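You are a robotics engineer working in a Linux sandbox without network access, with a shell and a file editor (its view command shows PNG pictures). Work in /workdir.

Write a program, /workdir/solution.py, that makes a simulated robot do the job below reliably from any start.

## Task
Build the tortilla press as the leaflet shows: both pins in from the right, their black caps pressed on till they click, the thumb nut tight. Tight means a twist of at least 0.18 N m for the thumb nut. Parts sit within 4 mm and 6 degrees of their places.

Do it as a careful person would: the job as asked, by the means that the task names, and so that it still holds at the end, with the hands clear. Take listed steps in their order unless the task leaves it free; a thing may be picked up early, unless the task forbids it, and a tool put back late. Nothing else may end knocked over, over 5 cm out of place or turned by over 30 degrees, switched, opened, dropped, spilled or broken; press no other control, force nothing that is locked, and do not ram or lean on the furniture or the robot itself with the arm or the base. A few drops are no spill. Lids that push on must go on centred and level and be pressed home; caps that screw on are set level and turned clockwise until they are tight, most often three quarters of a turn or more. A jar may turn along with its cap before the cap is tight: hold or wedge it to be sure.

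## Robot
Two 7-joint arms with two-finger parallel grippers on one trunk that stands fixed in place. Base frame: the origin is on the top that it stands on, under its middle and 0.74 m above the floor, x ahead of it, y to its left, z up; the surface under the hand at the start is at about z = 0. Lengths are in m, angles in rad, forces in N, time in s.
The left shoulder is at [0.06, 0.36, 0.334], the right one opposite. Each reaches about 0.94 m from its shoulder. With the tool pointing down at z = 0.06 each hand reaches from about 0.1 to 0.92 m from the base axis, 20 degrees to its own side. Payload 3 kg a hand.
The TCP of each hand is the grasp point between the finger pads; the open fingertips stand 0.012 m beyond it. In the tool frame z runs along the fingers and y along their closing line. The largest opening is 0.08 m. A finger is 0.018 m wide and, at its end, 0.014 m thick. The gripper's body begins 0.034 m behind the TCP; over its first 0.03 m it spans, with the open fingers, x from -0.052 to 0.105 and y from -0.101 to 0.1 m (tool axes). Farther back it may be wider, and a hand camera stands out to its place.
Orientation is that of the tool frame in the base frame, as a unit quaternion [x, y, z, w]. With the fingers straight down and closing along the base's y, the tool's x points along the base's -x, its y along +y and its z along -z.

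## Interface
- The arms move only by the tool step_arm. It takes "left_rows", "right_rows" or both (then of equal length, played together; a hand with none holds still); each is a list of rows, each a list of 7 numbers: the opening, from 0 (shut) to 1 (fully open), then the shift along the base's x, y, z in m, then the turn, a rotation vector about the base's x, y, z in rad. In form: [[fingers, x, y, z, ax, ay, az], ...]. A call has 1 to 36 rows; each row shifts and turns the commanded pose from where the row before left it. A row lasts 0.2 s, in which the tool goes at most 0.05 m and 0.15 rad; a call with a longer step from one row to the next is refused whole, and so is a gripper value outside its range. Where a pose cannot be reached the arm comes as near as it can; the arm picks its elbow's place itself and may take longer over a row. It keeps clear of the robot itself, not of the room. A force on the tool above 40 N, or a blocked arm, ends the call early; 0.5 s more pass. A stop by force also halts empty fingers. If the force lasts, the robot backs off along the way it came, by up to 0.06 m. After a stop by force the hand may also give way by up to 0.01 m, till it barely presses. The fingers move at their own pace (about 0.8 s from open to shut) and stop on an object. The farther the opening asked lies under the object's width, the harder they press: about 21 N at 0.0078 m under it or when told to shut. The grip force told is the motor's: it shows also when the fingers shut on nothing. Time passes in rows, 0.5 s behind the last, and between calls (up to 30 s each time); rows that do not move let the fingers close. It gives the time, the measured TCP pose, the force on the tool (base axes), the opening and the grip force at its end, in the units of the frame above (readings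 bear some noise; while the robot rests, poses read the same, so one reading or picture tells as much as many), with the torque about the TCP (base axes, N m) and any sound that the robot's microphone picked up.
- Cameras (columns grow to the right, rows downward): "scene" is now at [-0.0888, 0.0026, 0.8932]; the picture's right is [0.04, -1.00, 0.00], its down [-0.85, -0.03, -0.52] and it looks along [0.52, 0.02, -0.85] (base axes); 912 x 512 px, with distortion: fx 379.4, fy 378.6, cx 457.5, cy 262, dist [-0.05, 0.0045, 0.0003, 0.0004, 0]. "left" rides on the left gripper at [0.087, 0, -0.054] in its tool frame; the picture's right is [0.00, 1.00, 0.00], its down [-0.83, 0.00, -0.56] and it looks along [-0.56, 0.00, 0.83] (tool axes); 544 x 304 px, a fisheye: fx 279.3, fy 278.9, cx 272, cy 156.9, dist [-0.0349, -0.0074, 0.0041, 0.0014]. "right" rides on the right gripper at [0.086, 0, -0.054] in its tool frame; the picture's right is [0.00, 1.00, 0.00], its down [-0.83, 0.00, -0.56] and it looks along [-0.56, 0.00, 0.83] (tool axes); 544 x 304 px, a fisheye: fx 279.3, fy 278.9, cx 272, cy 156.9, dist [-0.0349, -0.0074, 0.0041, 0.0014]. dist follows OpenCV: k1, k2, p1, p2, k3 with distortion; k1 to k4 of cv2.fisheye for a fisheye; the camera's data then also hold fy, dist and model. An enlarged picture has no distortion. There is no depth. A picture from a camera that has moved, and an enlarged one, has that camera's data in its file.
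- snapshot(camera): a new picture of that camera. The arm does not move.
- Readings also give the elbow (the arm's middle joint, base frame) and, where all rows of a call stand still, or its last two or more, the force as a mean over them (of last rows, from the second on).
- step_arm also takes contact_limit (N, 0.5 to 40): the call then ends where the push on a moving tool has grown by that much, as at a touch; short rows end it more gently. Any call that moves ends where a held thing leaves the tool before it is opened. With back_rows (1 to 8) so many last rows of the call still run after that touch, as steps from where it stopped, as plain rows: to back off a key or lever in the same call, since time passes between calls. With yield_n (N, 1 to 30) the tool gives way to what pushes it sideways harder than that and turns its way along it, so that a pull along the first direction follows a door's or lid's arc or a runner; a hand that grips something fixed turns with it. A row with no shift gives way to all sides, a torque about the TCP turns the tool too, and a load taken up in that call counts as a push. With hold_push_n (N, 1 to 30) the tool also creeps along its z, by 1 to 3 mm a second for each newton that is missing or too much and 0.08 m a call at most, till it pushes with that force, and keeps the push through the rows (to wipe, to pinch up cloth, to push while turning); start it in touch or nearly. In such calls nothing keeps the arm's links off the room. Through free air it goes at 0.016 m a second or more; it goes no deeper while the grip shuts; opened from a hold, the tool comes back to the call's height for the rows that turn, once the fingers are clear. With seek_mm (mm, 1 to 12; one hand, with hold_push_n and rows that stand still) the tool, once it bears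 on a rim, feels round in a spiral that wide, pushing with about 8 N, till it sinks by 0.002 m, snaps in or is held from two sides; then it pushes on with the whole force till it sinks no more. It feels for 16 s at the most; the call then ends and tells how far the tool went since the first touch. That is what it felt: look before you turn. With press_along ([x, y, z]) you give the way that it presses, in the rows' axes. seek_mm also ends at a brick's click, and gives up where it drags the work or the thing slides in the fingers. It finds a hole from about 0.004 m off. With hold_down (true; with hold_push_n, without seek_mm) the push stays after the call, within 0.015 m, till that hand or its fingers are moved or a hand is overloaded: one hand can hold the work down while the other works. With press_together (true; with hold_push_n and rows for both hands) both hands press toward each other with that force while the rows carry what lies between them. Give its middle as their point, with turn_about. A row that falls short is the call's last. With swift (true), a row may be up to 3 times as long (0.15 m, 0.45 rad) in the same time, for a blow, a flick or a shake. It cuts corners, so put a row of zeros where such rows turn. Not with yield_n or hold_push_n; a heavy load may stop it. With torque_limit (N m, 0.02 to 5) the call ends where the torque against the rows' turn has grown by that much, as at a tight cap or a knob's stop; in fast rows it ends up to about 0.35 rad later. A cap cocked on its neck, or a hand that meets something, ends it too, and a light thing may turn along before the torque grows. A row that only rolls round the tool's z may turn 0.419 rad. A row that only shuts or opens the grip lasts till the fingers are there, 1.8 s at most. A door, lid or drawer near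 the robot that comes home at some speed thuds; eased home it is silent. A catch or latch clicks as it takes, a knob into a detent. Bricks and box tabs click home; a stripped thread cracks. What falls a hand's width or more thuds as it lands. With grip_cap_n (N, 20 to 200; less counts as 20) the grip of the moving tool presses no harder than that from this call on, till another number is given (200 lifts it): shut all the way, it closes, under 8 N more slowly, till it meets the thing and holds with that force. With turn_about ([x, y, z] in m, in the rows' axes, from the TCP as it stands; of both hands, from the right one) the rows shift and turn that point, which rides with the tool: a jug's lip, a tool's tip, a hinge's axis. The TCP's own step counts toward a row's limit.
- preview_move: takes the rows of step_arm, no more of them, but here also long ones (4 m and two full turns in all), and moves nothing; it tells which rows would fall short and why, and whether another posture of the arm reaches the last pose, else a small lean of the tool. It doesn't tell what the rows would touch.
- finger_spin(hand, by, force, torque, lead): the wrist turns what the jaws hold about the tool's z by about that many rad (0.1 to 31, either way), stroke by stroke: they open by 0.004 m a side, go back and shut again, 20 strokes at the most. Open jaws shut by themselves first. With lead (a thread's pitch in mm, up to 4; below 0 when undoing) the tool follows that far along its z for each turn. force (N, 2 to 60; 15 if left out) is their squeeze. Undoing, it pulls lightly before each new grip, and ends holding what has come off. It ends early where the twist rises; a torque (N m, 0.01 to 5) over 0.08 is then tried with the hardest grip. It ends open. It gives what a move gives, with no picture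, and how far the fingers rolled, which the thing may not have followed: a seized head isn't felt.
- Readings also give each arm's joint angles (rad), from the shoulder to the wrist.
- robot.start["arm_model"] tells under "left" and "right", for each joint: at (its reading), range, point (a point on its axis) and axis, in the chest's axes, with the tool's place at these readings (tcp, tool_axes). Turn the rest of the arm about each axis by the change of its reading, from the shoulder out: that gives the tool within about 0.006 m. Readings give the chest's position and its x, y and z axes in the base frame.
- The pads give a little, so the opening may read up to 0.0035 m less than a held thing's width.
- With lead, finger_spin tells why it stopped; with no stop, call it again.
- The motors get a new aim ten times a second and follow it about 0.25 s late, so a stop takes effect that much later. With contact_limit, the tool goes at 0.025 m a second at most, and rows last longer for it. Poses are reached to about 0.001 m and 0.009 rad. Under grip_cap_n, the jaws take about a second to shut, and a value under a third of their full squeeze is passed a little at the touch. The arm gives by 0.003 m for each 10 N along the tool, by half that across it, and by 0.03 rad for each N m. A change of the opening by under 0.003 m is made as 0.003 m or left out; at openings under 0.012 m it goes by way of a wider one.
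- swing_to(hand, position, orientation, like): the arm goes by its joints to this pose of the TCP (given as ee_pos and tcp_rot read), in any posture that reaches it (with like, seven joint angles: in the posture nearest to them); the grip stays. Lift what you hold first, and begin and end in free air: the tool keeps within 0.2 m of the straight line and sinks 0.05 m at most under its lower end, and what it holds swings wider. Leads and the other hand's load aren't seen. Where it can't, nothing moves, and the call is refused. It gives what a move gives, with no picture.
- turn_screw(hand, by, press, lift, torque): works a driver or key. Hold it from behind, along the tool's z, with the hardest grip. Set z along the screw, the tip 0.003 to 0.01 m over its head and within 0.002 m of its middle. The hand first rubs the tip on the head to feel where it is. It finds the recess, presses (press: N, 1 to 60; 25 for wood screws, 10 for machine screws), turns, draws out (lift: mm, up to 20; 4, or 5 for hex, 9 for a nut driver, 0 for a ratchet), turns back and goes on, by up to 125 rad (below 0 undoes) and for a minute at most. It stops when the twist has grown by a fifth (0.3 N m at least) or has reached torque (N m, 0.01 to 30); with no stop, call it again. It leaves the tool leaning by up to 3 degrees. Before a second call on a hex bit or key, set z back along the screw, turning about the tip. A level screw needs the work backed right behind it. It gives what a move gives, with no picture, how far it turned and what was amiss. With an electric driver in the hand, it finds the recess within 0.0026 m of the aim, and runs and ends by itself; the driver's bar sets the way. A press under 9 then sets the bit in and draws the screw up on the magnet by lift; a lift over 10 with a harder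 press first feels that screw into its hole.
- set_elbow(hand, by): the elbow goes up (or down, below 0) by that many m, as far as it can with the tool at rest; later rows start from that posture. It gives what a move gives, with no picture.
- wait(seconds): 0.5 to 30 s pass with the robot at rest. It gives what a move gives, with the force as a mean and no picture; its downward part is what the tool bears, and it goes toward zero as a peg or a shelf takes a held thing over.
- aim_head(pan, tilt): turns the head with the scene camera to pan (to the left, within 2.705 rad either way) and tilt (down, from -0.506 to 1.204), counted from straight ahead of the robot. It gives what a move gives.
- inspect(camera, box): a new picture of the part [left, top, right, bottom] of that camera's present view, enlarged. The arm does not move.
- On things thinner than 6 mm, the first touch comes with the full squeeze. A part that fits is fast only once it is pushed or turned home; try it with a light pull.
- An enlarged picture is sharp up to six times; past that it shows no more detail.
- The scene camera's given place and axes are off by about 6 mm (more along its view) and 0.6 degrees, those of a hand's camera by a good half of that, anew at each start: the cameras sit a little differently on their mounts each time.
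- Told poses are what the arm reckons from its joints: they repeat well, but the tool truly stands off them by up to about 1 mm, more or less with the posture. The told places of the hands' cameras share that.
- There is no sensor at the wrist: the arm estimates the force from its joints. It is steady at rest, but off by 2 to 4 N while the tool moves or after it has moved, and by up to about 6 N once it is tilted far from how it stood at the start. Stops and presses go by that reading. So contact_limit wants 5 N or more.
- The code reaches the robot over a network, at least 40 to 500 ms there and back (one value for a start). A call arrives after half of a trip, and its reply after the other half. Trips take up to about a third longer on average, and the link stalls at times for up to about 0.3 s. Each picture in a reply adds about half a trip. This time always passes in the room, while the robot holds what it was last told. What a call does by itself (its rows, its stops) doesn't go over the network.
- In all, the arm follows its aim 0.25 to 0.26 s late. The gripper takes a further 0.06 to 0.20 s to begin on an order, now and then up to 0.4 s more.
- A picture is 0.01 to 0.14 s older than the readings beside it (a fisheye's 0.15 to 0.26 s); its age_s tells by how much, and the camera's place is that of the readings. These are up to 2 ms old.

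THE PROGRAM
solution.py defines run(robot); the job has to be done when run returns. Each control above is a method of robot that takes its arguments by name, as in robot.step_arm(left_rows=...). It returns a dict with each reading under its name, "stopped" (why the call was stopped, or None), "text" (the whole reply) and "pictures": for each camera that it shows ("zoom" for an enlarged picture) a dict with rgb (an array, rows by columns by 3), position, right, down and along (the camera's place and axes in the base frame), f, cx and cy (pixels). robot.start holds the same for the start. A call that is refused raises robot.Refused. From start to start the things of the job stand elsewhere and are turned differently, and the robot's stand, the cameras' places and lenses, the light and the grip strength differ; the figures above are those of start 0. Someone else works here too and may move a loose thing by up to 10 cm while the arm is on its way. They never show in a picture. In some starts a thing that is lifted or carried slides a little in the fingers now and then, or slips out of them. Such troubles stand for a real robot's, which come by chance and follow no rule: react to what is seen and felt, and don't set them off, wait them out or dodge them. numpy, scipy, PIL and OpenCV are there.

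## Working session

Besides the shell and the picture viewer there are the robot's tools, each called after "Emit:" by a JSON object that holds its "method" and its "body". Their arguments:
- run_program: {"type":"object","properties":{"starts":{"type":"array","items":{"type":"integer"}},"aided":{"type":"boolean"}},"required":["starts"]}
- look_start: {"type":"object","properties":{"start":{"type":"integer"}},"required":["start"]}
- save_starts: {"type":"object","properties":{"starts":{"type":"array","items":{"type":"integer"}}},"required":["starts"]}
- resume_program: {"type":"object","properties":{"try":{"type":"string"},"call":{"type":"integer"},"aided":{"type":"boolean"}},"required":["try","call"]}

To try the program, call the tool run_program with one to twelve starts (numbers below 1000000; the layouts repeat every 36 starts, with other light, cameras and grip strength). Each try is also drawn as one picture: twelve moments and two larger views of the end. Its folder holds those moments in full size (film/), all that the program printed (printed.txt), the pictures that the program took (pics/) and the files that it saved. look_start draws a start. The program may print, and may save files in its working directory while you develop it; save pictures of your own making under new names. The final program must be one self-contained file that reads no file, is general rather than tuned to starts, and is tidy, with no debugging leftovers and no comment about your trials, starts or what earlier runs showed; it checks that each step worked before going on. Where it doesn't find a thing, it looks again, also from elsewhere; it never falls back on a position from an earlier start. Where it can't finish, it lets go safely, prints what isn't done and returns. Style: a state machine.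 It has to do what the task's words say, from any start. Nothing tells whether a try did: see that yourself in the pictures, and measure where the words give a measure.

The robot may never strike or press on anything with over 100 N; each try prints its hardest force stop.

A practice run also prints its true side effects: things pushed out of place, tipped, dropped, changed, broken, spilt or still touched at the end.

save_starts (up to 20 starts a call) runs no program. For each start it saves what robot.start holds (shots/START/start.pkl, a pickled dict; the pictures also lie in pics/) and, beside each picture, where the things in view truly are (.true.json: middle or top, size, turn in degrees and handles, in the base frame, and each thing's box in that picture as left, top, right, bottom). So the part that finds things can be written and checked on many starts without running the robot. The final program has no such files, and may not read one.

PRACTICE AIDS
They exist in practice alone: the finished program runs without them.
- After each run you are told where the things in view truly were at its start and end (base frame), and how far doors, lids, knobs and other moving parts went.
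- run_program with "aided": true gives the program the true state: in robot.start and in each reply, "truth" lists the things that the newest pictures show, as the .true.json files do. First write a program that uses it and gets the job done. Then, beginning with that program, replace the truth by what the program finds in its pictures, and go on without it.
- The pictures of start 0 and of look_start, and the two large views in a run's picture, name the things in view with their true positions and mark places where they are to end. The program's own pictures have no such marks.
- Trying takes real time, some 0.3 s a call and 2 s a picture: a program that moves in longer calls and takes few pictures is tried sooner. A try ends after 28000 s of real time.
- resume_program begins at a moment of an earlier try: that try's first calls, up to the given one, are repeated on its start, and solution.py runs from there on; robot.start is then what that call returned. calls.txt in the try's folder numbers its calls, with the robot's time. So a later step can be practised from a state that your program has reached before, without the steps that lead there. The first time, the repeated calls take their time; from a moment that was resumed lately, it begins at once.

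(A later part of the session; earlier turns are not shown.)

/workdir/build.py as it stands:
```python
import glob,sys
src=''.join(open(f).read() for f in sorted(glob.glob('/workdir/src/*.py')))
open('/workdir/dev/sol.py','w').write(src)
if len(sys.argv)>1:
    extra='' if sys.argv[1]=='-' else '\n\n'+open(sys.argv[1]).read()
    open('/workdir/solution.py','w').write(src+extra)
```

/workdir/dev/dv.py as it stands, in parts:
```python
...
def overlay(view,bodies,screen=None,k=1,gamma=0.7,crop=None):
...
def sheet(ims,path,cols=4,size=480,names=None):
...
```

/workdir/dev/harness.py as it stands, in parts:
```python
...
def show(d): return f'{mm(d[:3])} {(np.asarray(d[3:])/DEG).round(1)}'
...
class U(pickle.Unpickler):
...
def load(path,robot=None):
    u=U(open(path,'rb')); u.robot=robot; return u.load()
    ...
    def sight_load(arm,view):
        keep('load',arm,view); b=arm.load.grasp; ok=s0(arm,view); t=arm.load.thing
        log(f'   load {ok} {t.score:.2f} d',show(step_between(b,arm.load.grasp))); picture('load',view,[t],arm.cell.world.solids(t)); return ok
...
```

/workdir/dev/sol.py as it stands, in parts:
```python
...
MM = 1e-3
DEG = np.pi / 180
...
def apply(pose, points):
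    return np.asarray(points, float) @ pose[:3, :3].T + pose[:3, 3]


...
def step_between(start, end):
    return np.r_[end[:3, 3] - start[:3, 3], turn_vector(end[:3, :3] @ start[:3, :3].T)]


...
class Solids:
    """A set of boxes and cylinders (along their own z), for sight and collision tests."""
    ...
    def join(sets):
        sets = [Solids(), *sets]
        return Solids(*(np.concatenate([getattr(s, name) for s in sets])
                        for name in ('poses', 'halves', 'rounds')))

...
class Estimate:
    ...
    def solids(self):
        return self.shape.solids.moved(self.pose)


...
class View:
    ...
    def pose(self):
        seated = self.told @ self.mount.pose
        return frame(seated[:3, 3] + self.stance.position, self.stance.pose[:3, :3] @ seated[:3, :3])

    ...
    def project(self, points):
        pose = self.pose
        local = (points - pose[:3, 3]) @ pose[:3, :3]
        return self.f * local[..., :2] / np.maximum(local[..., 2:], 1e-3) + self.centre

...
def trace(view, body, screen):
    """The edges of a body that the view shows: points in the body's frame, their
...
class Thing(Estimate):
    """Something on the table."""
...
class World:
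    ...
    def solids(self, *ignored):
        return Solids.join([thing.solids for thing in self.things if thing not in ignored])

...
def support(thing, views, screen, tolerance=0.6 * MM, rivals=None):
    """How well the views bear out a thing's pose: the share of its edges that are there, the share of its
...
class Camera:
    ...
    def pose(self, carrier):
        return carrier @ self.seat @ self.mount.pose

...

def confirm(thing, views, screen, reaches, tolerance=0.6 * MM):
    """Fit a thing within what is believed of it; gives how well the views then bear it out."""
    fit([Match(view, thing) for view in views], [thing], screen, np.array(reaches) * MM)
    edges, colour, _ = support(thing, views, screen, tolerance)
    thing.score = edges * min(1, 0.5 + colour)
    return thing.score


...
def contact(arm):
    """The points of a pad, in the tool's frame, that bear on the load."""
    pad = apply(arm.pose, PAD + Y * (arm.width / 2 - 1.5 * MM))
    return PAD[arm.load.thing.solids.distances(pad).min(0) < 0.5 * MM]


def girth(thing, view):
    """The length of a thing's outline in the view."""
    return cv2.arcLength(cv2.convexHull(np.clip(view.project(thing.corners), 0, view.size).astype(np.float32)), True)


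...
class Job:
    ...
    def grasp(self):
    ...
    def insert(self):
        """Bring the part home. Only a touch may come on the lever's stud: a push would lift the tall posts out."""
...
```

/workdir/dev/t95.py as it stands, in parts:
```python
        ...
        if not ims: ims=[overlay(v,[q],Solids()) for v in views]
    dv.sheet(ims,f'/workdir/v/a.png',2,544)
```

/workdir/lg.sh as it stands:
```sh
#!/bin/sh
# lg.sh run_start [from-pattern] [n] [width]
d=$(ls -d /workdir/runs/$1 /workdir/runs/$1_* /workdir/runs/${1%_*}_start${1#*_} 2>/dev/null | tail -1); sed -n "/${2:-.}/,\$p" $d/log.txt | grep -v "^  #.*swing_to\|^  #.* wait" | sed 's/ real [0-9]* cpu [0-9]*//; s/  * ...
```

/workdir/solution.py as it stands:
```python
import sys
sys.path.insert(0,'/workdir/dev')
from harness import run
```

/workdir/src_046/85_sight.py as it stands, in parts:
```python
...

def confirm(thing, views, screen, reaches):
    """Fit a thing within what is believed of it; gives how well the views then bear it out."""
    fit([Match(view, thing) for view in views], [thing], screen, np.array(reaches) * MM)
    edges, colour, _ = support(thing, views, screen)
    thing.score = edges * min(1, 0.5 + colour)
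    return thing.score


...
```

```bash
cd /workdir; sed -n 1,135p src/40_find.py
```

```text
# ---------------------------------------------------------------- finding things

TONE_SPREAD = np.array([0.085, 0.085, 0.45], np.float32)
DIRECTIONS, GUESSES = 8, 25
SURE, LIKELY, PLAIN, FAINT = 0.68, 0.6, 0.5, 0.4
LOCKED = 1e-5
TABLE = (0.12, -0.5), (0.82, 0.54)


def tones(colours):
    """Redness, blueness and brightness of colours, on log scales."""
    logs = np.log(colours)
    return np.stack([logs[..., 0] - logs[..., 1], logs[..., 2] - logs[..., 1], logs.mean(-1)], -1)


def likeness(measured, tone):
    if tone is None:
        return np.ones(measured.shape[:-1])
    tone = np.float32(tone)
    misfit = (measured - tone) / np.maximum(TONE_SPREAD, 0.35 * np.abs(tone))
    return np.exp(-0.5 * np.einsum('...i,...i', misfit, misfit))


def tones_at(view, points):
    return tones(view.colours(view.project(points)[:, None], 2)[:, 0])


def in_sight(view, points, screen):
    """Which of the points the view shows."""
    seen = view.contains(view.project(points))
    seen[seen] = ~Solids.join([screen, view.screen]).hide(points[seen], view.eye)
    return seen


def accounted_for(view, pixels, normals, things):
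    """Which of these bits of edge in the view lie on an edge of one of the things."""
    taken = np.zeros(len(pixels), bool)
    for thing in things:
        traced = trace(view, thing, Solids())
        apart = (pixels[:, None] - view.project(apply(thing.pose, traced.points))) / view.scale(thing.position)
        taken |= ((np.abs((apart * traced.normals).sum(2)) < 1.2 * MM) & (np.linalg.norm(apart, axis=2) < 6 * MM)
                  & (np.abs(normals @ traced.normals.T) > 0.9)).any(1)
    return taken


def sheen(view, points, normals):
    """Steel shades off toward its outline: how much brighter and warmer it is just inside these points of it."""
    offsets = np.outer([view.f / np.linalg.norm(points - view.eye, axis=1)], (-2.5 * MM, 1.5 * MM))
    inside, outside = tones(view.colours(view.project(points) + offsets.T[..., None] * normals, 1)) - view.white
    return 0.9 * np.clip((inside - outside) @ (6, -6, 3), 0, 1) * likeness(inside, (*STEEL[:2], 0.2))


def edges_found(thing, view, screen, tolerance=0.6 * MM, rivals=None, above=-1.0):
    """How many of the thing's edge points, `above` an own height, the view bears out, and how many it should show.
    If rivals are given, the edges have to be its own, and to be there on all its sides."""
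    traced = trace(view, thing, Solids.join([screen, view.screen]))
    if len(traced.points) < 8:
        return 0, 0
    points = apply(thing.pose, traced.points)
    pixels, span = view.project(points), max(tolerance * view.scale(points.mean(0)), 1.2)
    offsets, strengths = find_edges(view, pixels, traced.normals, 2 * span)
    marks = strengths * np.exp(-0.5 * (offsets / span) ** 2)
    weights = np.where(traced.outer, 1, 0.5) * (traced.points[:, 2] > above)
    if thing.kind in PINS and tolerance >= MM:
        marks = np.maximum(marks, traced.outer * sheen(view, points, traced.normals))
    if rivals is None:
        return marks @ weights, weights.sum()
    marks[accounted_for(view, pixels + offsets[:, None] * traced.normals, traced.normals, rivals)] *= 0.35
    facings = traced.normals @ (1, 1j)
    sides = (np.round((np.angle(facings) - np.angle(facings ** 2 @ traced.outer) / 2) * 2 / np.pi) % 4).astype(int)
    found, expected = np.bincount(sides, marks * weights), np.bincount(sides, weights)
    return np.average(np.cbrt(found / (expected + 1e-6)), weights=expected ** 0.5) ** 3 * weights.sum(), weights.sum()


def promise(thing, views, screen):
    """A quick and rough rating of a thing's pose."""
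    found, expected = sum((np.array(edges_found(thing, view, screen, 2 * MM)) for view in views), np.zeros(2))
    return found / (expected + 5)


def clash(thing, solids):
    """The share of the thing's body that would be inside the solids or the table."""
    core = apply(thing.pose, thing.shape.core)
    return ((solids.distances(core).min(0, initial=0) < -MM) | (core[:, 2] < -MM)).mean()


def head_bonus(thing, views, screen):
    """What speaks for (or against) a pin's head or the lever's stud being where the thing's pose has it."""
    counts = [edges_found(thing, view, screen, MM, above=HEADS[thing.kind]) for view in views if thing.kind in HEADS]
    return sum(0.5 * (found - 0.4 * expected) / (expected + 10) / len(counts) for found, expected in counts)


def support(thing, views, screen, tolerance=0.6 * MM, rivals=None):
    """How well the views bear out a thing's pose: the share of its edges that are there, the share of its
    body that has its colour, and from how many standpoints it is wholly seen."""
    edges, colours, shares = [], [], Counter()
    core = apply(thing.pose, thing.shape.core)
    for view in views:
        seen = in_sight(view, core, screen)
        found, expected = edges_found(thing, view, screen, tolerance, rivals)
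        if seen.any() and expected:
            edges.append(seen.mean() * found / expected)
            colours.append(seen.mean() * likeness(tones_at(view, core[seen]) - view.white, thing.kind.tone).mean())
            shares[id(view.stance)] += seen.mean()
    total = max(shares.total(), 1e-6)
    return sum(edges) / total, sum(colours) / total, sum(min(share, 1) for share in shares.values())


class Chart:
    """The views from one standpoint, laid flat on the table like a map."""

    PITCH = 1.25 * MM

    def __init__(self, views, low, high):
        self.eye, self.white, self.screen = views[0].eye, views[0].white, views[0].screen
        self.low, self.size = low, np.ceil((high - low) / self.PITCH).astype(int)
        image = np.full((*self.size[::-1], 3), 60, np.float32)
        shown = np.zeros(self.size[::-1], np.uint8)
        for view in sorted(views, key=lambda v: v.f):
            lens = np.array([[view.f, 0, view.centre[0]], [0, view.f, view.centre[1]], [0, 0, 1]])
            ground = np.array([self.PITCH * X, self.PITCH * Y, np.r_[low, 0] - view.eye]).T
            warp = partial(cv2.warpPerspective, M=lens @ view.pose[:3, :3].T @ ground, dsize=tuple(self.size),
                           flags=cv2.INTER_LINEAR | cv2.WARP_INVERSE_MAP, borderMode=cv2.BORDER_TRANSPARENT)
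            warp(cv2.GaussianBlur(view.rgb.astype(np.float32), (5, 5), 1) + BLACK_LEVEL, dst=image)
            warp(np.ones(view.size[::-1], np.uint8), dst=shown)
        self.shown = cv2.erode(shown, np.ones((5, 5)), borderValue=0) > 0
        self.tones = (tones(cv2.blur(image, (3, 3))) - self.white).astype(np.float32)
        mixed = cv2.transform(np.log(image), TONES.T)
        across, down = (cv2.Sobel(mixed, -1, *order, scale=0.25) for order in ((1, 0), (0, 1)))
        total = np.ones((1, 3), np.float32)
        xx, xy, yy = (cv2.transform(a * b, total) for a, b in ((across, across), (across, down), (down, down)))
        strength = (xx + yy) / (xx + yy + (2 * EDGE_CONTRAST) ** 2) * self.shown * 255
        direction = np.round(np.arctan2(2 * xy, xx - yy) / (2 * np.pi) * DIRECTIONS).astype(np.int8) % DIRECTIONS
```

```bash
cd /workdir/dev; cat > t96.py <<'EOF'
from harness import *
import harness, dv, sol
f='/workdir/runs/046_start79/fits/0308_load.pkl'
arm,view=load(f); t=arm.load.thing; p0=t.pose.copy()
screen=arm.cell.world.solids(t)
print('grasp',arm.load.grasp.round(3))
print('unslipped', edges_found(t,view,screen,0.6*MM), support(t,[view],screen,0.6*MM), sol.girth(t,view))
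sol.sight_load(arm,view)
print('fit', t.score, edges_found(t,view,screen,0.6*MM), support(t,[view],screen,0.6*MM), sol.girth(t,view), arm.load.grasp.round(3))
print(len(sol.contact(arm)))
ims=[view.rgb, overlay(view,[Thing(t.kind,p0)],Solids.join([screen,view.screen])),overlay(view,[t],Solids.join([screen,view.screen]))]
dv.sheet(ims,'/workdir/v/a.png',3,500,['raw','before','after'])
EOF
python3 t96.py
```

```text
grasp [[-0.17  0.   -0.98  0.03]
 [ 0.   -1.   -0.   -0.  ]
 [-0.98 -0.    0.17  0.  ]
 [ 0.    0.    0.    1.  ]]
unslipped (np.float64(99.10512542567807), np.float64(181.0)) (np.float64(0.5475421294236358), np.float64(0.908045768737793), np.float64(0.825)) 1188.4940204620361
fit 0.8356152356255692 (np.float64(118.65736345883083), np.float64(142.0)) (np.float64(0.8356152356255692), np.float64(0.8241698145866394), np.float64(0.85)) 1441.938585281372 [[-0.52  0.   -0.86  0.01]
 [ 0.   -1.   -0.01 -0.  ]
 [-0.86 -0.    0.52 -0.01]
 [ 0.    0.    0.    1.  ]]
60
```

View /workdir/v/a.png

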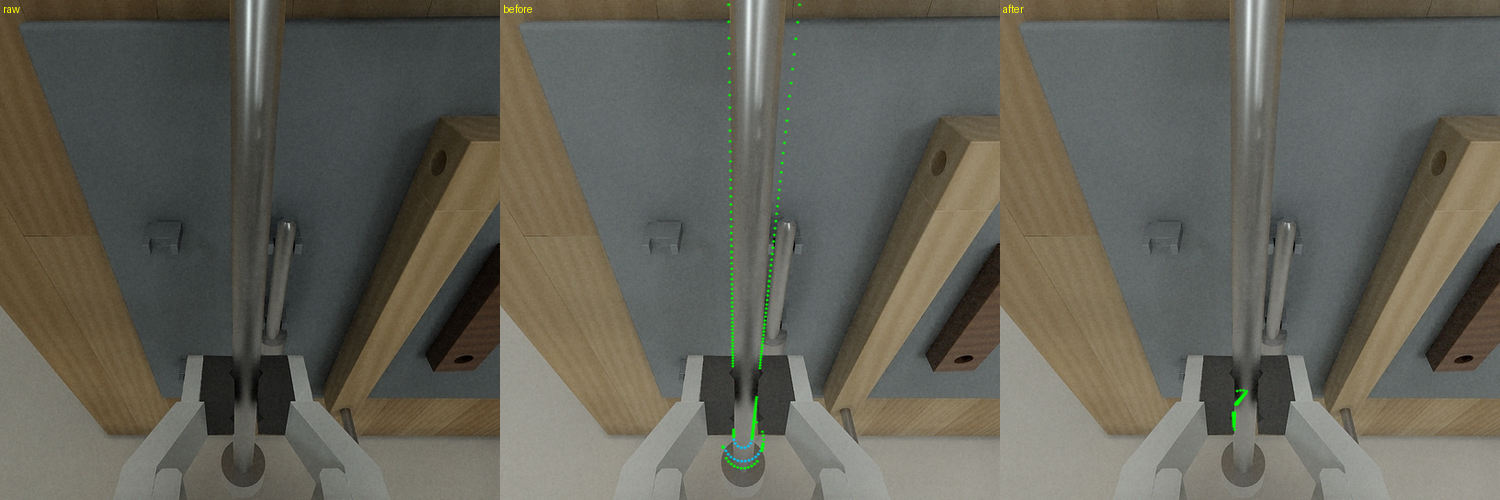

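```bash
cd /workdir; cat > /tmp/e1.py <<'EOF'
import sys; sys.path.insert(0,'/workdir/dev'); from ed import *
sub('85_sight', '''    """The length of a thing's outline in the view."""
    return cv2.arcLength(cv2.convexHull(np.clip(view.project(thing.corners), 0, view.size).astype(np.float32)), True)
''', '''    """The length round as much of a thing's outline as the view shows."""
    pixels = view.project(apply(thing.pose, trace(view, thing, view.screen).points)).astype(np.float32)
    return cv2.arcLength(cv2.convexHull(pixels), True) + 1 if len(pixels) else 1
''')
sub('85_sight', "def confirm(thing, views, screen, reaches, tolerance=0.6 * MM):", "def confirm(thing, views, screen, reaches):")
sub('85_sight', "support(thing, views, screen, tolerance)", "support(thing, views, screen)")
EOF
python3 /tmp/e1.py; python3 build.py; cd dev; time python3 t96.py; cat harness.py | head -150
```

```text
grasp [[-0.17  0.   -0.98  0.03]
 [ 0.   -1.   -0.   -0.  ]
 [-0.98 -0.    0.17  0.  ]
 [ 0.    0.    0.    1.  ]]
unslipped (np.float64(99.10512542567807), np.float64(181.0)) (np.float64(0.5475421294236358), np.float64(0.908045768737793), np.float64(0.825)) 1112.0241962075233
fit 0.835400164398164 (np.float64(172.92783403041994), np.float64(207.0)) (np.float64(0.835400164398164), np.float64(0.8374547362327576), np.float64(0.825)) 1141.3416582345963 [[-0.03  0.   -1.    0.03]
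 [ 0.   -1.   -0.   -0.  ]
 [-1.   -0.    0.03  0.  ]
 [ 0.    0.    0.    1.  ]]
124
"""Development wrapper: logs calls and fits, saves checkpoints. solution.py: from harness import run"""
import sys, os, json, pickle, time, traceback, glob
sys.path.insert(0,'/workdir/dev')
import sol; from sol import *
from dv import overlay
np.set_printoptions(precision=2,suppress=True,linewidth=200)
CFG=json.load(open('/workdir/dev/cfg.json'))
ME=os.getcwd().split('start')[-1]+'.'; CFG.update({k[len(ME):]:v for k,v in CFG.items() if k.startswith(ME)})
LOG=None; T0=time.time()
def log(*a):
    if LOG: print(*a,file=LOG,flush=True)
    else: print(*a)
def mm(v): return (np.asarray(v)*1000).round(1)
def show(d): return f'{mm(d[:3])} {(np.asarray(d[3:])/DEG).round(1)}'
class Proxy:
    def __init__(s,robot,n=0): s.robot,s.n,s.start,s.Refused=robot,n,robot.start,robot.Refused
    def __getattr__(s,name):
        def call(**k):
            s.n+=1
            try: r=getattr(s.robot,name)(**k)
            except s.Refused as e: log(f'  #{s.n} {name} REFUSED {e}'); raise
            if CFG.get('truth') and name=='inspect':
                for x in r.get('truth',[]):
                    if CFG['truth'] in x['name']: log('   TRUTH',{k:v for k,v in x.items() if k in('name','centre','yaw','tilt')})
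            if name!='inspect':
                o={a:b for a,b in k.items() if not a.endswith('rows') and a not in('like','orientation','position','hand')}
                for h in('left','right'):
                    if k.get('hand')==h or h+'_rows' in k:
                        rows=np.array(k.get(h+'_rows',[[0]*7])); m=f"{len(rows)}r {mm(rows[:,1:4].sum(0))}" if h+'_rows' in k else name
                        log(f"  #{s.n} t{r['t']:.0f} {h[0]} {m} {o or ''} -> {mm(r[h+'_ee_pos'])} F{np.round(r[h+'_ft_force'],1)} w{r[h+'_gripper_width']*1000:.1f}"+(f" G{r[h+'_grasp_force']:.0f}" if r[h+'_grasp_force']>3 else ''),'STOP' if r['stopped'] else '')
                odd=[l for l in r['text'].split('\n') if l.strip() and not l.startswith(('left_','right_','t:','chest','head')) and 'joints allow' not in l and not l.startswith('stops so far')]
                if odd: log('     ',' | '.join(odd).replace("; the commanded pose now lies on the row's line, as far along as the tool got",'').replace('the force on the tool changed by as much as was asked','touch')[:500])
            return r
        return call
KNOWN={'stopped','text','t','pictures','truth','chest position','chest axes','head pan, tilt'}
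GLOB={id(v):k for k,v in vars(sol).items() if isinstance(v,Kind)}; GLOB.update({id(v.shape):k+'.shape' for k,v in vars(sol).items() if isinstance(v,Kind)})
class P(pickle.Pickler):
    def persistent_id(s,o): return 'robot' if isinstance(o,Proxy) else GLOB.get(id(o))
class U(pickle.Unpickler):
    robot=None
    def persistent_load(s,k): return s.robot if k=='robot' else eval(k,vars(sol))
def load(path,robot=None):
    u=U(open(path,'rb')); u.robot=robot; return u.load()
def save(obj,path): P(open(path,'wb')).dump(obj)
ROBOT=None; N=[0]
def picture(tag,view,bodies,screen):
    N[0]+=1; os.makedirs('ov',exist_ok=True)
    cv2.imwrite(f'ov/{ROBOT.n if ROBOT else 0:04}_{tag}.jpg',overlay(view,bodies,screen)[...,::-1])
def wrap():
    r0,s0,g0,c0,p0=sol.resight,sol.sight_load,sol.register,sol.confirm,sol.plan_move
    def keep(tag,*a):
        if CFG.get('keep'): os.makedirs('fits',exist_ok=True); save(a,f'fits/{ROBOT.n:04}_{tag}.pkl')
    def resight(world,thing,views):
        keep('see',world,thing,views); b=thing.pose; ok=r0(world,thing,views)
        log(f'   resight {thing.kind.name} {ok} {thing.score:.2f} d',show(step_between(b,thing.pose)),'at',mm(thing.position),thing.pose[:3,2].round(2)); picture('see',views[-1],[thing],world.solids(thing)); return ok
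    def sight_load(arm,view):
        keep('load',arm,view); b=arm.load.grasp; ok=s0(arm,view); t=arm.load.thing
        log(f'   load {ok} {t.score:.2f} d',show(step_between(b,arm.load.grasp))); picture('load',view,[t],arm.cell.world.solids(t)); return ok
    def register(world,views,head,arm=None):
        keep('reg',world,views,head,arm); b=world.base.pose; s=g0(world,views,head,arm)
        sh=lambda v:'%.0f/%.0f'%tuple(np.sum([edges_found(t,v,world.solids(t),.8*MM) for t in world.press],0))
        log(f'   register {s:.2f} {views and sh(views[-1])} {sh(head)} d',show(step_between(b,world.base.pose)),'at',mm(world.base.position),'head',mm(head.stance.position))
        for v,t in(((views or [head])[-1],'reg'),(head,'head')): picture(t,v,world.press,Solids.join([v.screen,world.solids(*world.press)]))
        return s
    b0=sol.Job.confirm_built
    def confirm_built(job,name,views):
        keep('conf',job,name,views); s=b0(job,name,views); t=job.built.get(name,job.part); screen=job.world.solids(t); nom=job.world.base.pose@STEPS_BY_NAME[name].seat
        log(f'   confirm {name} {s:.2f}',*['%.2f/%.2f/%.1f'%support(t,[v],screen) for v in views[-2:]],'off',show(step_between(t.kind.matched(nom,t.pose),t.pose))); picture('conf',views[-2:][0],[t],screen)
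        return s
    sol.Job.confirm_built=confirm_built
    def plan_move(cell,thing,site,*a):
        t=time.time(); p=p0(cell,thing,site,*a); tilt=lambda v:int(np.degrees(np.arccos(np.clip(-v.tool[2,2],-1,1)))+.5)
        log(f'   plan {thing.kind.name} {mm(thing.position)} {time.time()-t:.0f}s',p and f'{p.arm.name} {p.cost:.1f} g {p.grasp.cost:.1f} {p.grasp.family} pick {p.pick.cost:.1f}/{tilt(p.pick)} place {p.place.cost:.1f}/{tilt(p.place)} {"askew" if p.origin.askew else ""} {"" if p.site is site else mm(p.site.pose[:3,3])}'); return p
    go0=sol.Job.go_over; todo=[int(x) for x in CFG.get('mid','').split(',') if x]; rnd=np.random.default_rng(int(ME[:-1]) if ME[:-1].isdigit() else 0)
    def go_over(job,site,place):
        if len(job.built) in todo:
            todo.remove(len(job.built)); a=job.arm; stops=[a.posture]+a.route(place.loaded,[]); k=rnd.integers(len(stops)-1); f=rnd.uniform(0.1,0.95)
            for q in stops[1:k+1]+[stops[k]+f*(stops[k+1]-stops[k])]: a.swing(q,a.model.poses(q)[0])
            log('INJECT drop',job.step.name,mm(job.part.position)); a.grip(a.width+12*MM); a.grip(0); job.effort=max(job.effort-15,0); raise Trouble('injected '+job.step.name)
        go0(job,site,place)
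    sol.Job.go_over=go_over
    st0=sol.Job.stroke
    def stroke(job,*a):
        t=st0(job,*a); log(f'   TWIST {t:.2f}'); return t
    sol.Job.stroke=stroke
    sol.resight,sol.sight_load,sol.register,sol.plan_move=resight,sight_load,register,plan_move
    f0=sol.Search.find
    def find(self,kinds,*a):
        n=len(self.world.things); t=time.time(); m=f0(self,kinds,*a)
        if len(kinds)<4: keep('find',self.world,self.views,self.low,self.high,kinds,n)
        log(f'   find {time.time()-t:.0f}s',' | '.join(f'{t.kind.name} {t.score:.2f} {(t.position*1000).round().astype(int)}' for t in self.world.things[n:]),'MISSING' if m else '',[k.name for k in m] or '',*(['leads',*[f'{t.kind.name} {t.score:.2f} {(t.position*1000).round().astype(int)}' for t in sorted(self.leads,key=lambda t:-t.score)[:3]]] if m else []))
        if len(kinds)<4 and kinds[0].holds: [picture(f'find{i}',v,self.world.things[n:],Solids()) for i,v in enumerate(self.views[-3:])]
        return m
    sol.Search.find=find
sol.Load.__new__.__defaults__=(Z,)
def upgrade(job):
    for a in job.cell.arms:
        a.__dict__.setdefault('exits',[]); a.model.middle=(a.model.low+a.model.high)/2
        m=a.model; inward=m.axes[5]*-np.sign(m.axes[5,1]*m.points[0,1]); off=(m.centres[9:14]-m.points[5])@inward; m.centres[9:14]+=(abs(off)-off)[:,None]*inward
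        if not hasattr(a.model,'keep_out'): a.model.keep_out=a.model.column.grown(25*MM)
    for k,v in dict(sounds='',random=np.random.default_rng(0),shunned=[],searched=[],keep_out=Solids.join([a.model.keep_out for a in job.cell.arms])).items(): job.cell.__dict__.setdefault(k,v)
    job.world.__dict__.setdefault('misses',[])
    for k,v in dict(seen=job.plan and job.plan.origin.pose,beside=None,wrench=None,risked=None,effort=0,retries=0,surveyed=True,placed=False,secured=False,arm=job.plan.arm if job.plan else job.cell.right).items(): job.__dict__.setdefault(k,v)
def inject(job,name,done):
    """drop=state:step,step.. opens the fingers once there (dev only)"""
    for item in CFG.get('drop','').split(';'):
        if item:
            st,steps=item.split(':'); n=len(job.built)
            if st==name and n not in done and (steps=='all' or str(n) in steps.split(',')):
                done.add(n); a=job.arm; log('INJECT drop',job.step.name,mm(job.part.position)); a.grip(a.width+12*MM); a.grip(0); return job.recover
def run(robot):
    global LOG,ROBOT
    LOG=open('log.txt','w'); wrap(); ROBOT=robot=Proxy(robot); os.makedirs('ck',exist_ok=True)
    nt=[0]
    def pr(*a): log('PRINT',*a); print(*a); nt[0]+=not ' '.join(map(str,a)).startswith(('twists','Another','Trouble: inj'))
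    sol.print=pr
    if 'arm_model' not in robot.start or robot.start['t']>0:
        robot.n=int(os.path.basename(CFG['ck']).split('_')[0]); job,name=load(CFG['ck'],robot); upgrade(job); state=getattr(job,CFG.get('state') or name)
    else: job=Job(robot); state=job.survey_table
    done=set()
    try:
        if CFG.get('exp'):
            g=dict(globals(),job=job,robot=robot); exec(open(CFG['exp']).read(),g); return
        while state:
            name=state.__name__; st=STEPS[len(job.built)].name if len(job.built)<len(STEPS) else 'end'
            log(f'== #{robot.n} {name} [{st}] real {time.time()-T0:.0f} cpu {time.process_time():.0f}')
            save((job,name),f'ck/{robot.n:04}_{name}.pkl')
            if CFG.get('stop')==[st,name] or os.path.exists('halt') or os.path.exists('/workdir/halt'): break
            state=inject(job,name,done) or job.advance(state)
            if nt[0]>int(CFG.get('maxt',99)): break
    except Exception:
        log(traceback.format_exc()); print(traceback.format_exc()[-300:])
    log(f'== #{robot.n} end built {len(job.built)} real {time.time()-T0:.0f} cpu {time.process_time():.0f}'); print('built',len(job.built))
real	0m8.554s
user	0m8.121s
sys	0m0.624s
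```

```bash
cd /workdir/dev; cp sol.py /tmp/sol_a.py; cat > t97.py <<'EOF'
from harness import *
import harness, dv, sol
new=sol.girth
def old(thing, view): return cv2.arcLength(cv2.convexHull(np.clip(view.project(thing.corners), 0, view.size).astype(np.float32)), True)
n=0; ims=[]; names=[]
fs=sorted(glob.glob('/workdir/runs/046*/fits/*_load.pkl'))+sorted(glob.glob('/workdir/runs/045*/fits/*_load.pkl'))+sorted(glob.glob('/workdir/runs/042*/fits/*_load.pkl'))
print(len(fs),flush=True)
for f in fs:
    arm,view=load(f); t=arm.load.thing; b=arm.load.grasp
    sol.girth=old; t0=time.time(); sol.sight_load(arm,view); s1,g1,p1=t.score,arm.load.grasp,t.pose; t1=time.time()-t0
    if t1<0.4: continue
    arm,view=load(f); t=arm.load.thing; t0=time.time(); sol.girth=new; sol.sight_load(arm,view); n+=1
    d=step_between(g1,arm.load.grasp)
    if np.linalg.norm(d[:3])>0.5*MM or np.linalg.norm(d[3:])>DEG:
        print(f[14:],t.kind.name,'%.2f -> %.2f'%(s1,t.score),show(d),'%.1fs %.1fs'%(t1,time.time()-t0),flush=True)
        ims+=[overlay(view,[Thing(t.kind,p1)],Solids()),overlay(view,[t],Solids())]; names+=[f[18:36],'new']
        dv.sheet(ims[:24],'/workdir/v/b.png',6,300,names)
print(n)
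EOF
nohup python3 t97.py > /tmp/t97.txt 2>&1 &
sleep 20; cat /tmp/t97.txt; cd ..; ./lg.sh 046_81 "== #3[56]" 60 220
```

```text
1044
== #350 tick_off [pressure block]
== #350 choose [lever]
 plan lever [499.9 290.2 16.9] 4s left 1.0 g 0.0 (0, 1, 0, 0) pick 0.6/0 place 0.4/0 
== #350 approach [lever]
 #351 t588 l 1r [0. 0. 0.] -> [488.1 25. 151.4] F[-1.2 0.4 -0.5] w38.1 
 resight lever True 0.89 d [-0.4 0.3 0.1] [-0. 0. 0.1] at [499.6 290.6 16.9] [0. 0. 1.]
 #355 t596 l 5r [-0.4 0.3 -29.9] -> [499.6 312.3 50.6] F[-0.7 -0.4 -0.2] w38.1 
 resight lever True 0.93 d [-0. -0. 0.] [-0. 0. 0.] at [499.6 290.5 16.9] [0. 0. 1.]
== #356 grasp [lever]
 #357 t600 l 5r [0. 0. -30.] {'contact_limit': 8} -> [499.8 312.2 20.1] F[-0.6 0.2 0.3] w38.1 
 #358 t601 l 1r [0. 0. 0.] -> [499.8 312.2 20.1] F[-0.2 -0.2 0.9] w21.7 G42 
 #359 t602 l 5r [0. 0. 44.] -> [499.1 312.1 64.3] F[-0.7 -0.5 -1.9] w21.7 G42 
== #359 carry [lever]
 load True 0.90 d [-0. 0. -0.] [0. 0.1 -0. ]
INJECT drop lever [515.8 126.7 216.5]
 #362 t606 l 1r [0. 0. 0.] -> [533.7 139.2 219.2] F[-0.5 -0.5 0.7] w33.6 
 heard: thud
 #363 t607 l 1r [0. 0. 0.] -> [533.7 139.2 219.1] F[-0.4 -0.4 0.7] w0.0 G33 
PRINT Trouble: injected lever
== #363 recover [lever]
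== #363 search [lever]
 resight lever False 0.90 d [0. 0. 0.] [0. 0. 0.] at [515.9 126.9 11.3] [0. 0. 1.]
 find 5s lever 0.74 [487 173 18] 
== #369 choose [lever]
 plan lever [487. 173.5 18.2] 16s None
== #369 drag [lever]
 #370 t628 l 1r [0. 0. 0.] -> [552.2 214.3 237.9] F[1.8 -0.5 0.8] w0.0 G32 
 #373 t633 l 6r [0. 0. -40.] -> [487. 173.4 47.9] F[0. 0.2 0.6] w0.0 G32 
 #374 t635 l 6r [0. 0. -10.] {'contact_limit': 5} -> [487. 173.3 39.7] F[0.4 0.4 0.1] w0.0 G32 STOP
  6 (left hand): touch
 #375 t636 l 1r [0. 0. -1.6] -> [487. 173.3 39.7] F[-1.2 1.3 4.6] w0.0 G33 
 #376 t637 l 9r [30.3 -17.5 0. ] {'contact_limit': 16} -> [489. 172.2 39.7] F[0.4 0. -0.3] w0.0 STOP
  2 (left hand): the force on the tool passed its limit at 40 N (the readings are from after the stop); the commanded pose is now the measured one
 #377 t639 l 6r [0.1 -0.1 60. ] -> [488.9 172.6 99.5] F[-0.5 -1.3 -1.1] w0.0 
== #377 search [lever]
 resight lever False 0.74 d [0. 0. 0.] [0. 0. 0.] at [517.3 156. 18.2] [-0.24 0.97 -0.01]
 find 6s lever 0.73 [486 173 18] 
== #383 choose [lever]
 plan lever [486.5 172.9 18.3] 7s None
== #383 drag [lever]
 #384 t658 l 1r [0. 0. 0.] -> [450.2 88.7 245. ] F[-0.6 1.3 -0.1] w0.0 
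 #387 t665 l 6r [0. 0. -40.] -> [486.1 172.9 47.2] F[-0.3 0.9 0.9] w0.0 
 #388 t667 l 6r [0. 0. -10.] {'contact_limit': 5} -> [486.4 172.9 39.8] F[-0.2 0.3 1.2] w0.0 STOP
  6 (left hand): touch
 #389 t668 l 1r [0. 0. -1.6] -> [486.4 172.9 39.8] F[-0.9 0.5 3.4] w0.0 
 #390 t669 l 9r [30.3 -17.5 0. ] {'contact_limit': 16} -> [489.8 170.8 39.6] F[-0.1 0.4 0.1] w0.0 STOP
  3 (left hand): the force on the tool passed its limit at 40 N (the readings are from after the stop); the commanded pose is now the measured one
 #391 t671 l 7r [-0.1 -0.3 60. ] -> [489.4 170.8 99.9] F[-0.1 -0.5 -0.3] w0.0 
== #391 search [lever]
 resight lever False 0.73 d [0. 0. 0.] [0. 0. 0.] at [516.8 155.4 18.3] [-0.24 0.97 0. ]
 find 6s lever 0.74 [487 172 18] 
== #397 choose [lever]
 plan lever [487.5 171.9 17.6] 3s None
== #397 drag [lever]
 #398 t688 l 1r [0. 0. 0.] -> [604.3 119.1 244.9] F[0.6 0.5 0.7] w0.0 
 #401 t695 l 6r [0. 0. -40.] -> [487.3 171.7 46.6] F[-0.8 0.4 0.6] w0.0 
 #402 t697 l 6r [0. 0. -10.] {'contact_limit': 5} -> [487.5 171.7 39.7] F[-0.4 0.4 1.5] w0.0 STOP
  6 (left hand): touch
 #403 t698 l 1r [0. 0. -1.6] -> [487.6 171.7 39.7] F[-2.3 1.4 6.2] w0.0 
 #404 t699 l 9r [30.3 -17.5 0. ] {'contact_limit': 16} -> [495.5 167.3 39.9] F[0.5 1. 1. ] w0.0 STOP
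```

```bash
cd /workdir; grep -n "class Cloud" -A32 src/10_geometry.py; grep -n "def step_between" -B22 -A22 src/10_geometry.py; cat /tmp/t97.txt
```

```text
164:class Cloud:
165-    """The skin of something that moves, grouped for quick distance tests."""
166-
167-    def __init__(self, points):
168-        self.groups = np.array(split(points, 48))
169-        self.centres = (self.groups.min(1) + self.groups.max(1)) / 2
170-        self.radii = np.linalg.norm(self.groups - self.centres[:, None], axis=2).max(1)
171-
172-    def gaps(self, poses, solids, reach):
173-        """For each pose the least distance to the solids, as far as it is under `reach`."""
174-        gaps = np.full(len(poses), reach)
175-        for first in range(0, len(poses), 100):
176-            batch = poses[first:first + 100]
177-            centres = self.centres @ batch[:, :3, :3].transpose(0, 2, 1) + batch[:, None, :3, 3]
178-            middle = centres.mean((0, 1))
179-            spread = (np.linalg.norm(centres - middle, axis=2) + self.radii).max()
180-            close = solids.near(middle, spread + reach)
181-            rough = close.distances(centres.reshape(-1, 3)).reshape(len(close), *centres.shape[:2])
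182-            solid, pose, group = np.nonzero(rough - self.radii < reach)
183-            relative = np.linalg.inv(close.poses)[solid] @ batch[pose]
184-            local = self.groups[group] @ relative[:, :3, :3].transpose(0, 2, 1) + relative[:, None, :3, 3]
185-            np.minimum.at(gaps, first + pose, close.pick(solid).distances_local(local).min(1))
186-        return gaps
187-
188-
189-class Shape:
190-    """A rigid model: solids, sample points on its edges and on its skin. Sizes are given in mm."""
191-
192-    def __init__(self, spacing):
193-        self.spacing = spacing
194-        self.solids = Solids()
195-        self.edges = np.zeros((0, 4, 3))
196-        self.sides = np.zeros((0, 4))
38-
39-def spin(axis, angle):
40-    return frame(rotation=turn(axis * angle))
41-
42-
43-def inverse(pose):
44-    return frame(-pose[:3, :3].T @ pose[:3, 3], pose[:3, :3].T)
45-
46-
47-def apply(pose, points):
48-    return np.asarray(points, float) @ pose[:3, :3].T + pose[:3, 3]
49-
50-
51-def shifted(pose, shift):
52-    return frame(pose[:3, 3] + shift, pose[:3, :3])
53-
54-
55-def nudged(pose, step):
56-    """The pose shifted by step[:3] and turned about its own origin by step[3:]."""
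57-    return frame(pose[:3, 3] + step[:3], turn(step[3:]) @ pose[:3, :3])
58-
59-
60:def step_between(start, end):
61-    return np.r_[end[:3, 3] - start[:3, 3], turn_vector(end[:3, :3] @ start[:3, :3].T)]
62-
63-
64-def distance(a, b):
65-    return np.linalg.norm(a[:3, 3] - b[:3, 3])
66-
67-
68-def angle_between(a, b):
69-    return np.arccos(np.clip(unit(a) @ unit(b), -1, 1))
70-
71-
72-def turn_onto(a, b):
73-    """The shortest rotation that takes direction a to direction b."""
74-    axis = np.cross(a, b)
75-    if np.linalg.norm(axis) < 1e-9:
76-        axis = np.cross(a, X if abs(a[0]) < 0.9 else Y)
77-    return turn(unit(axis) * angle_between(a, b))
78-
79-
80-def cross(a, b):
81-    return a[..., [1, 2, 0]] * b[..., [2, 0, 1]] - a[..., [2, 0, 1]] * b[..., [1, 2, 0]]
82-
1044
```

```bash
cd /workdir; sed -n 95,177p src/80_survey.py
```

```text
    for view in views:
        shown = in_sight(view, points, screen) * np.minimum(view.f / np.linalg.norm(points - view.eye, axis=1) * MM, 3)
        sharpness[id(view.stance)] = np.maximum(sharpness.get(id(view.stance), 0), shown)
    lack = 0.6 ** sum(sharpness.values()) * (points[:, 2] < 0.08)
    for stand in world.all(LEAFLET):
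        lack *= stand.solids.distances(points * (1, 1, 0.3)).min(0) > 0.016
    lack *= np.hypot(points[:, 0] - 0.06, np.abs(points[:, 1]) - 0.36) > 0.12
    for spot in visited:
        lack[np.linalg.norm(points - spot, axis=1) < 0.09] *= 0.2
    nearness = np.exp(-((points[:, None] - points[None]) ** 2).sum(2) / 0.08 ** 2)
    return points[(nearness @ lack * (lack > 0)).argmax()]


def look_closely(cell, spot, half):
    """Two views of a patch of the table by a hand's camera, from different sides; failing that, the scene camera's."""
    arm, views = cell.arms_for(spot)[0], []
    arm.other.park()
    for _ in range(2):
        if any(arm.stand_to_see(spot, range_, earlier=views) for range_ in (0.16 + half, 0.15, 0.34)):
            views.append(arm.look(patch(spot, (half, half), spot[2] + np.array([-0.02, 0.02])), standpoint()))
    return views or scene_views(cell, spot[:2] - half, spot[:2] + half)


def find_near(world, kind, views, spot, reach, tips=()):
    """Look for such a thing near a spot, lying flat or else leaning; tells whether it was found."""
    searches = [Search(world, views, *region(spot, reach + 0.4 * kind.radius * leaning), leaning=leaning, tips=tips)
                for leaning in (False, True)]
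    return (any(not search.find([kind]) for search in searches)
            or not searches[kind in RODS].admit((LIKELY + PLAIN) / 2))


def hunt(cell, kinds, views, low=TABLE[0], high=TABLE[1], looks=20):
    """Search the views for these things. While some are missing, look closely at what might be one of them, or
    else at what the views show least well; gives the kinds that stay missing."""
    world, search, visited = cell.world, Search(cell.world, views, low, high), cell.searched
    missing = search.find(kinds)
    if 0 < len(missing) < len(kinds):
        missing = search.find(missing)
    leads = search.leads
    for look in range(looks):
        if not missing:
            break
        lead = max((lead for lead in leads if lead.kind in missing), key=lambda lead: lead.score, default=None)
        if lead and lead.score > (FAINT if look % 2 else PLAIN):
            close = look_closely(cell, lead.position, lead.kind.radius + 0.03)
            if find_near(world, lead.kind, close, lead.position, 0.03, [lead.pose]):
                missing.remove(lead.kind)
            leads = [other for other in leads if distance(other.pose, lead.pose) > 0.02]
        else:
            visited.append(blind_spot(world, views, low, high, visited))
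            close = look_closely(cell, visited[-1], 0.11)
            search = Search(world, close, *region(visited[-1], 0.11))
            missing = search.find(missing)
            leads = leads + search.leads
        views = views + close
    cell.searched = visited if missing else []
    return missing


def seek(cell, thing):
    """Look afresh for a thing: where it was last known, round there, and all over the table."""
    world, kind, spot = cell.world, thing.kind, thing.position
    world.things.remove(thing)
    views = look_closely(cell, spot, kind.radius + 0.05)
    if resight(world, thing, views) and thing.score - world.distrust(thing) > LIKELY:
        world.things.append(thing)
    elif not find_near(world, kind, views, spot, 0.05):
        views += scene_views(cell)
        if hunt(cell, [kind], views, *region(spot, 0.15), looks=5) and not find_near(world, kind, views, spot, 0.14):
            hunt(cell, [kind], views)


def seek_press(cell):
    """Make sure that the press stands where it's believed to, and else find it again."""
    world, base = cell.world, cell.world.base
    cell.park()
    if register(world, [], witness(cell)) < PLAIN:
        bare = World()
        low, high = region(base.position, 0.12)
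        if Search(bare, scene_views(cell, low - 0.1, high + 0.1), low, high).find([BASE], FAINT):
            raise Trouble('the press is not to be seen')
        turns = [bare.base.pose, bare.base.pose @ HALF_TURNS[2]]
        base.move_to(max(turns, key=lambda pose: pose[:3, 0] @ base.pose[:3, 0]))
```

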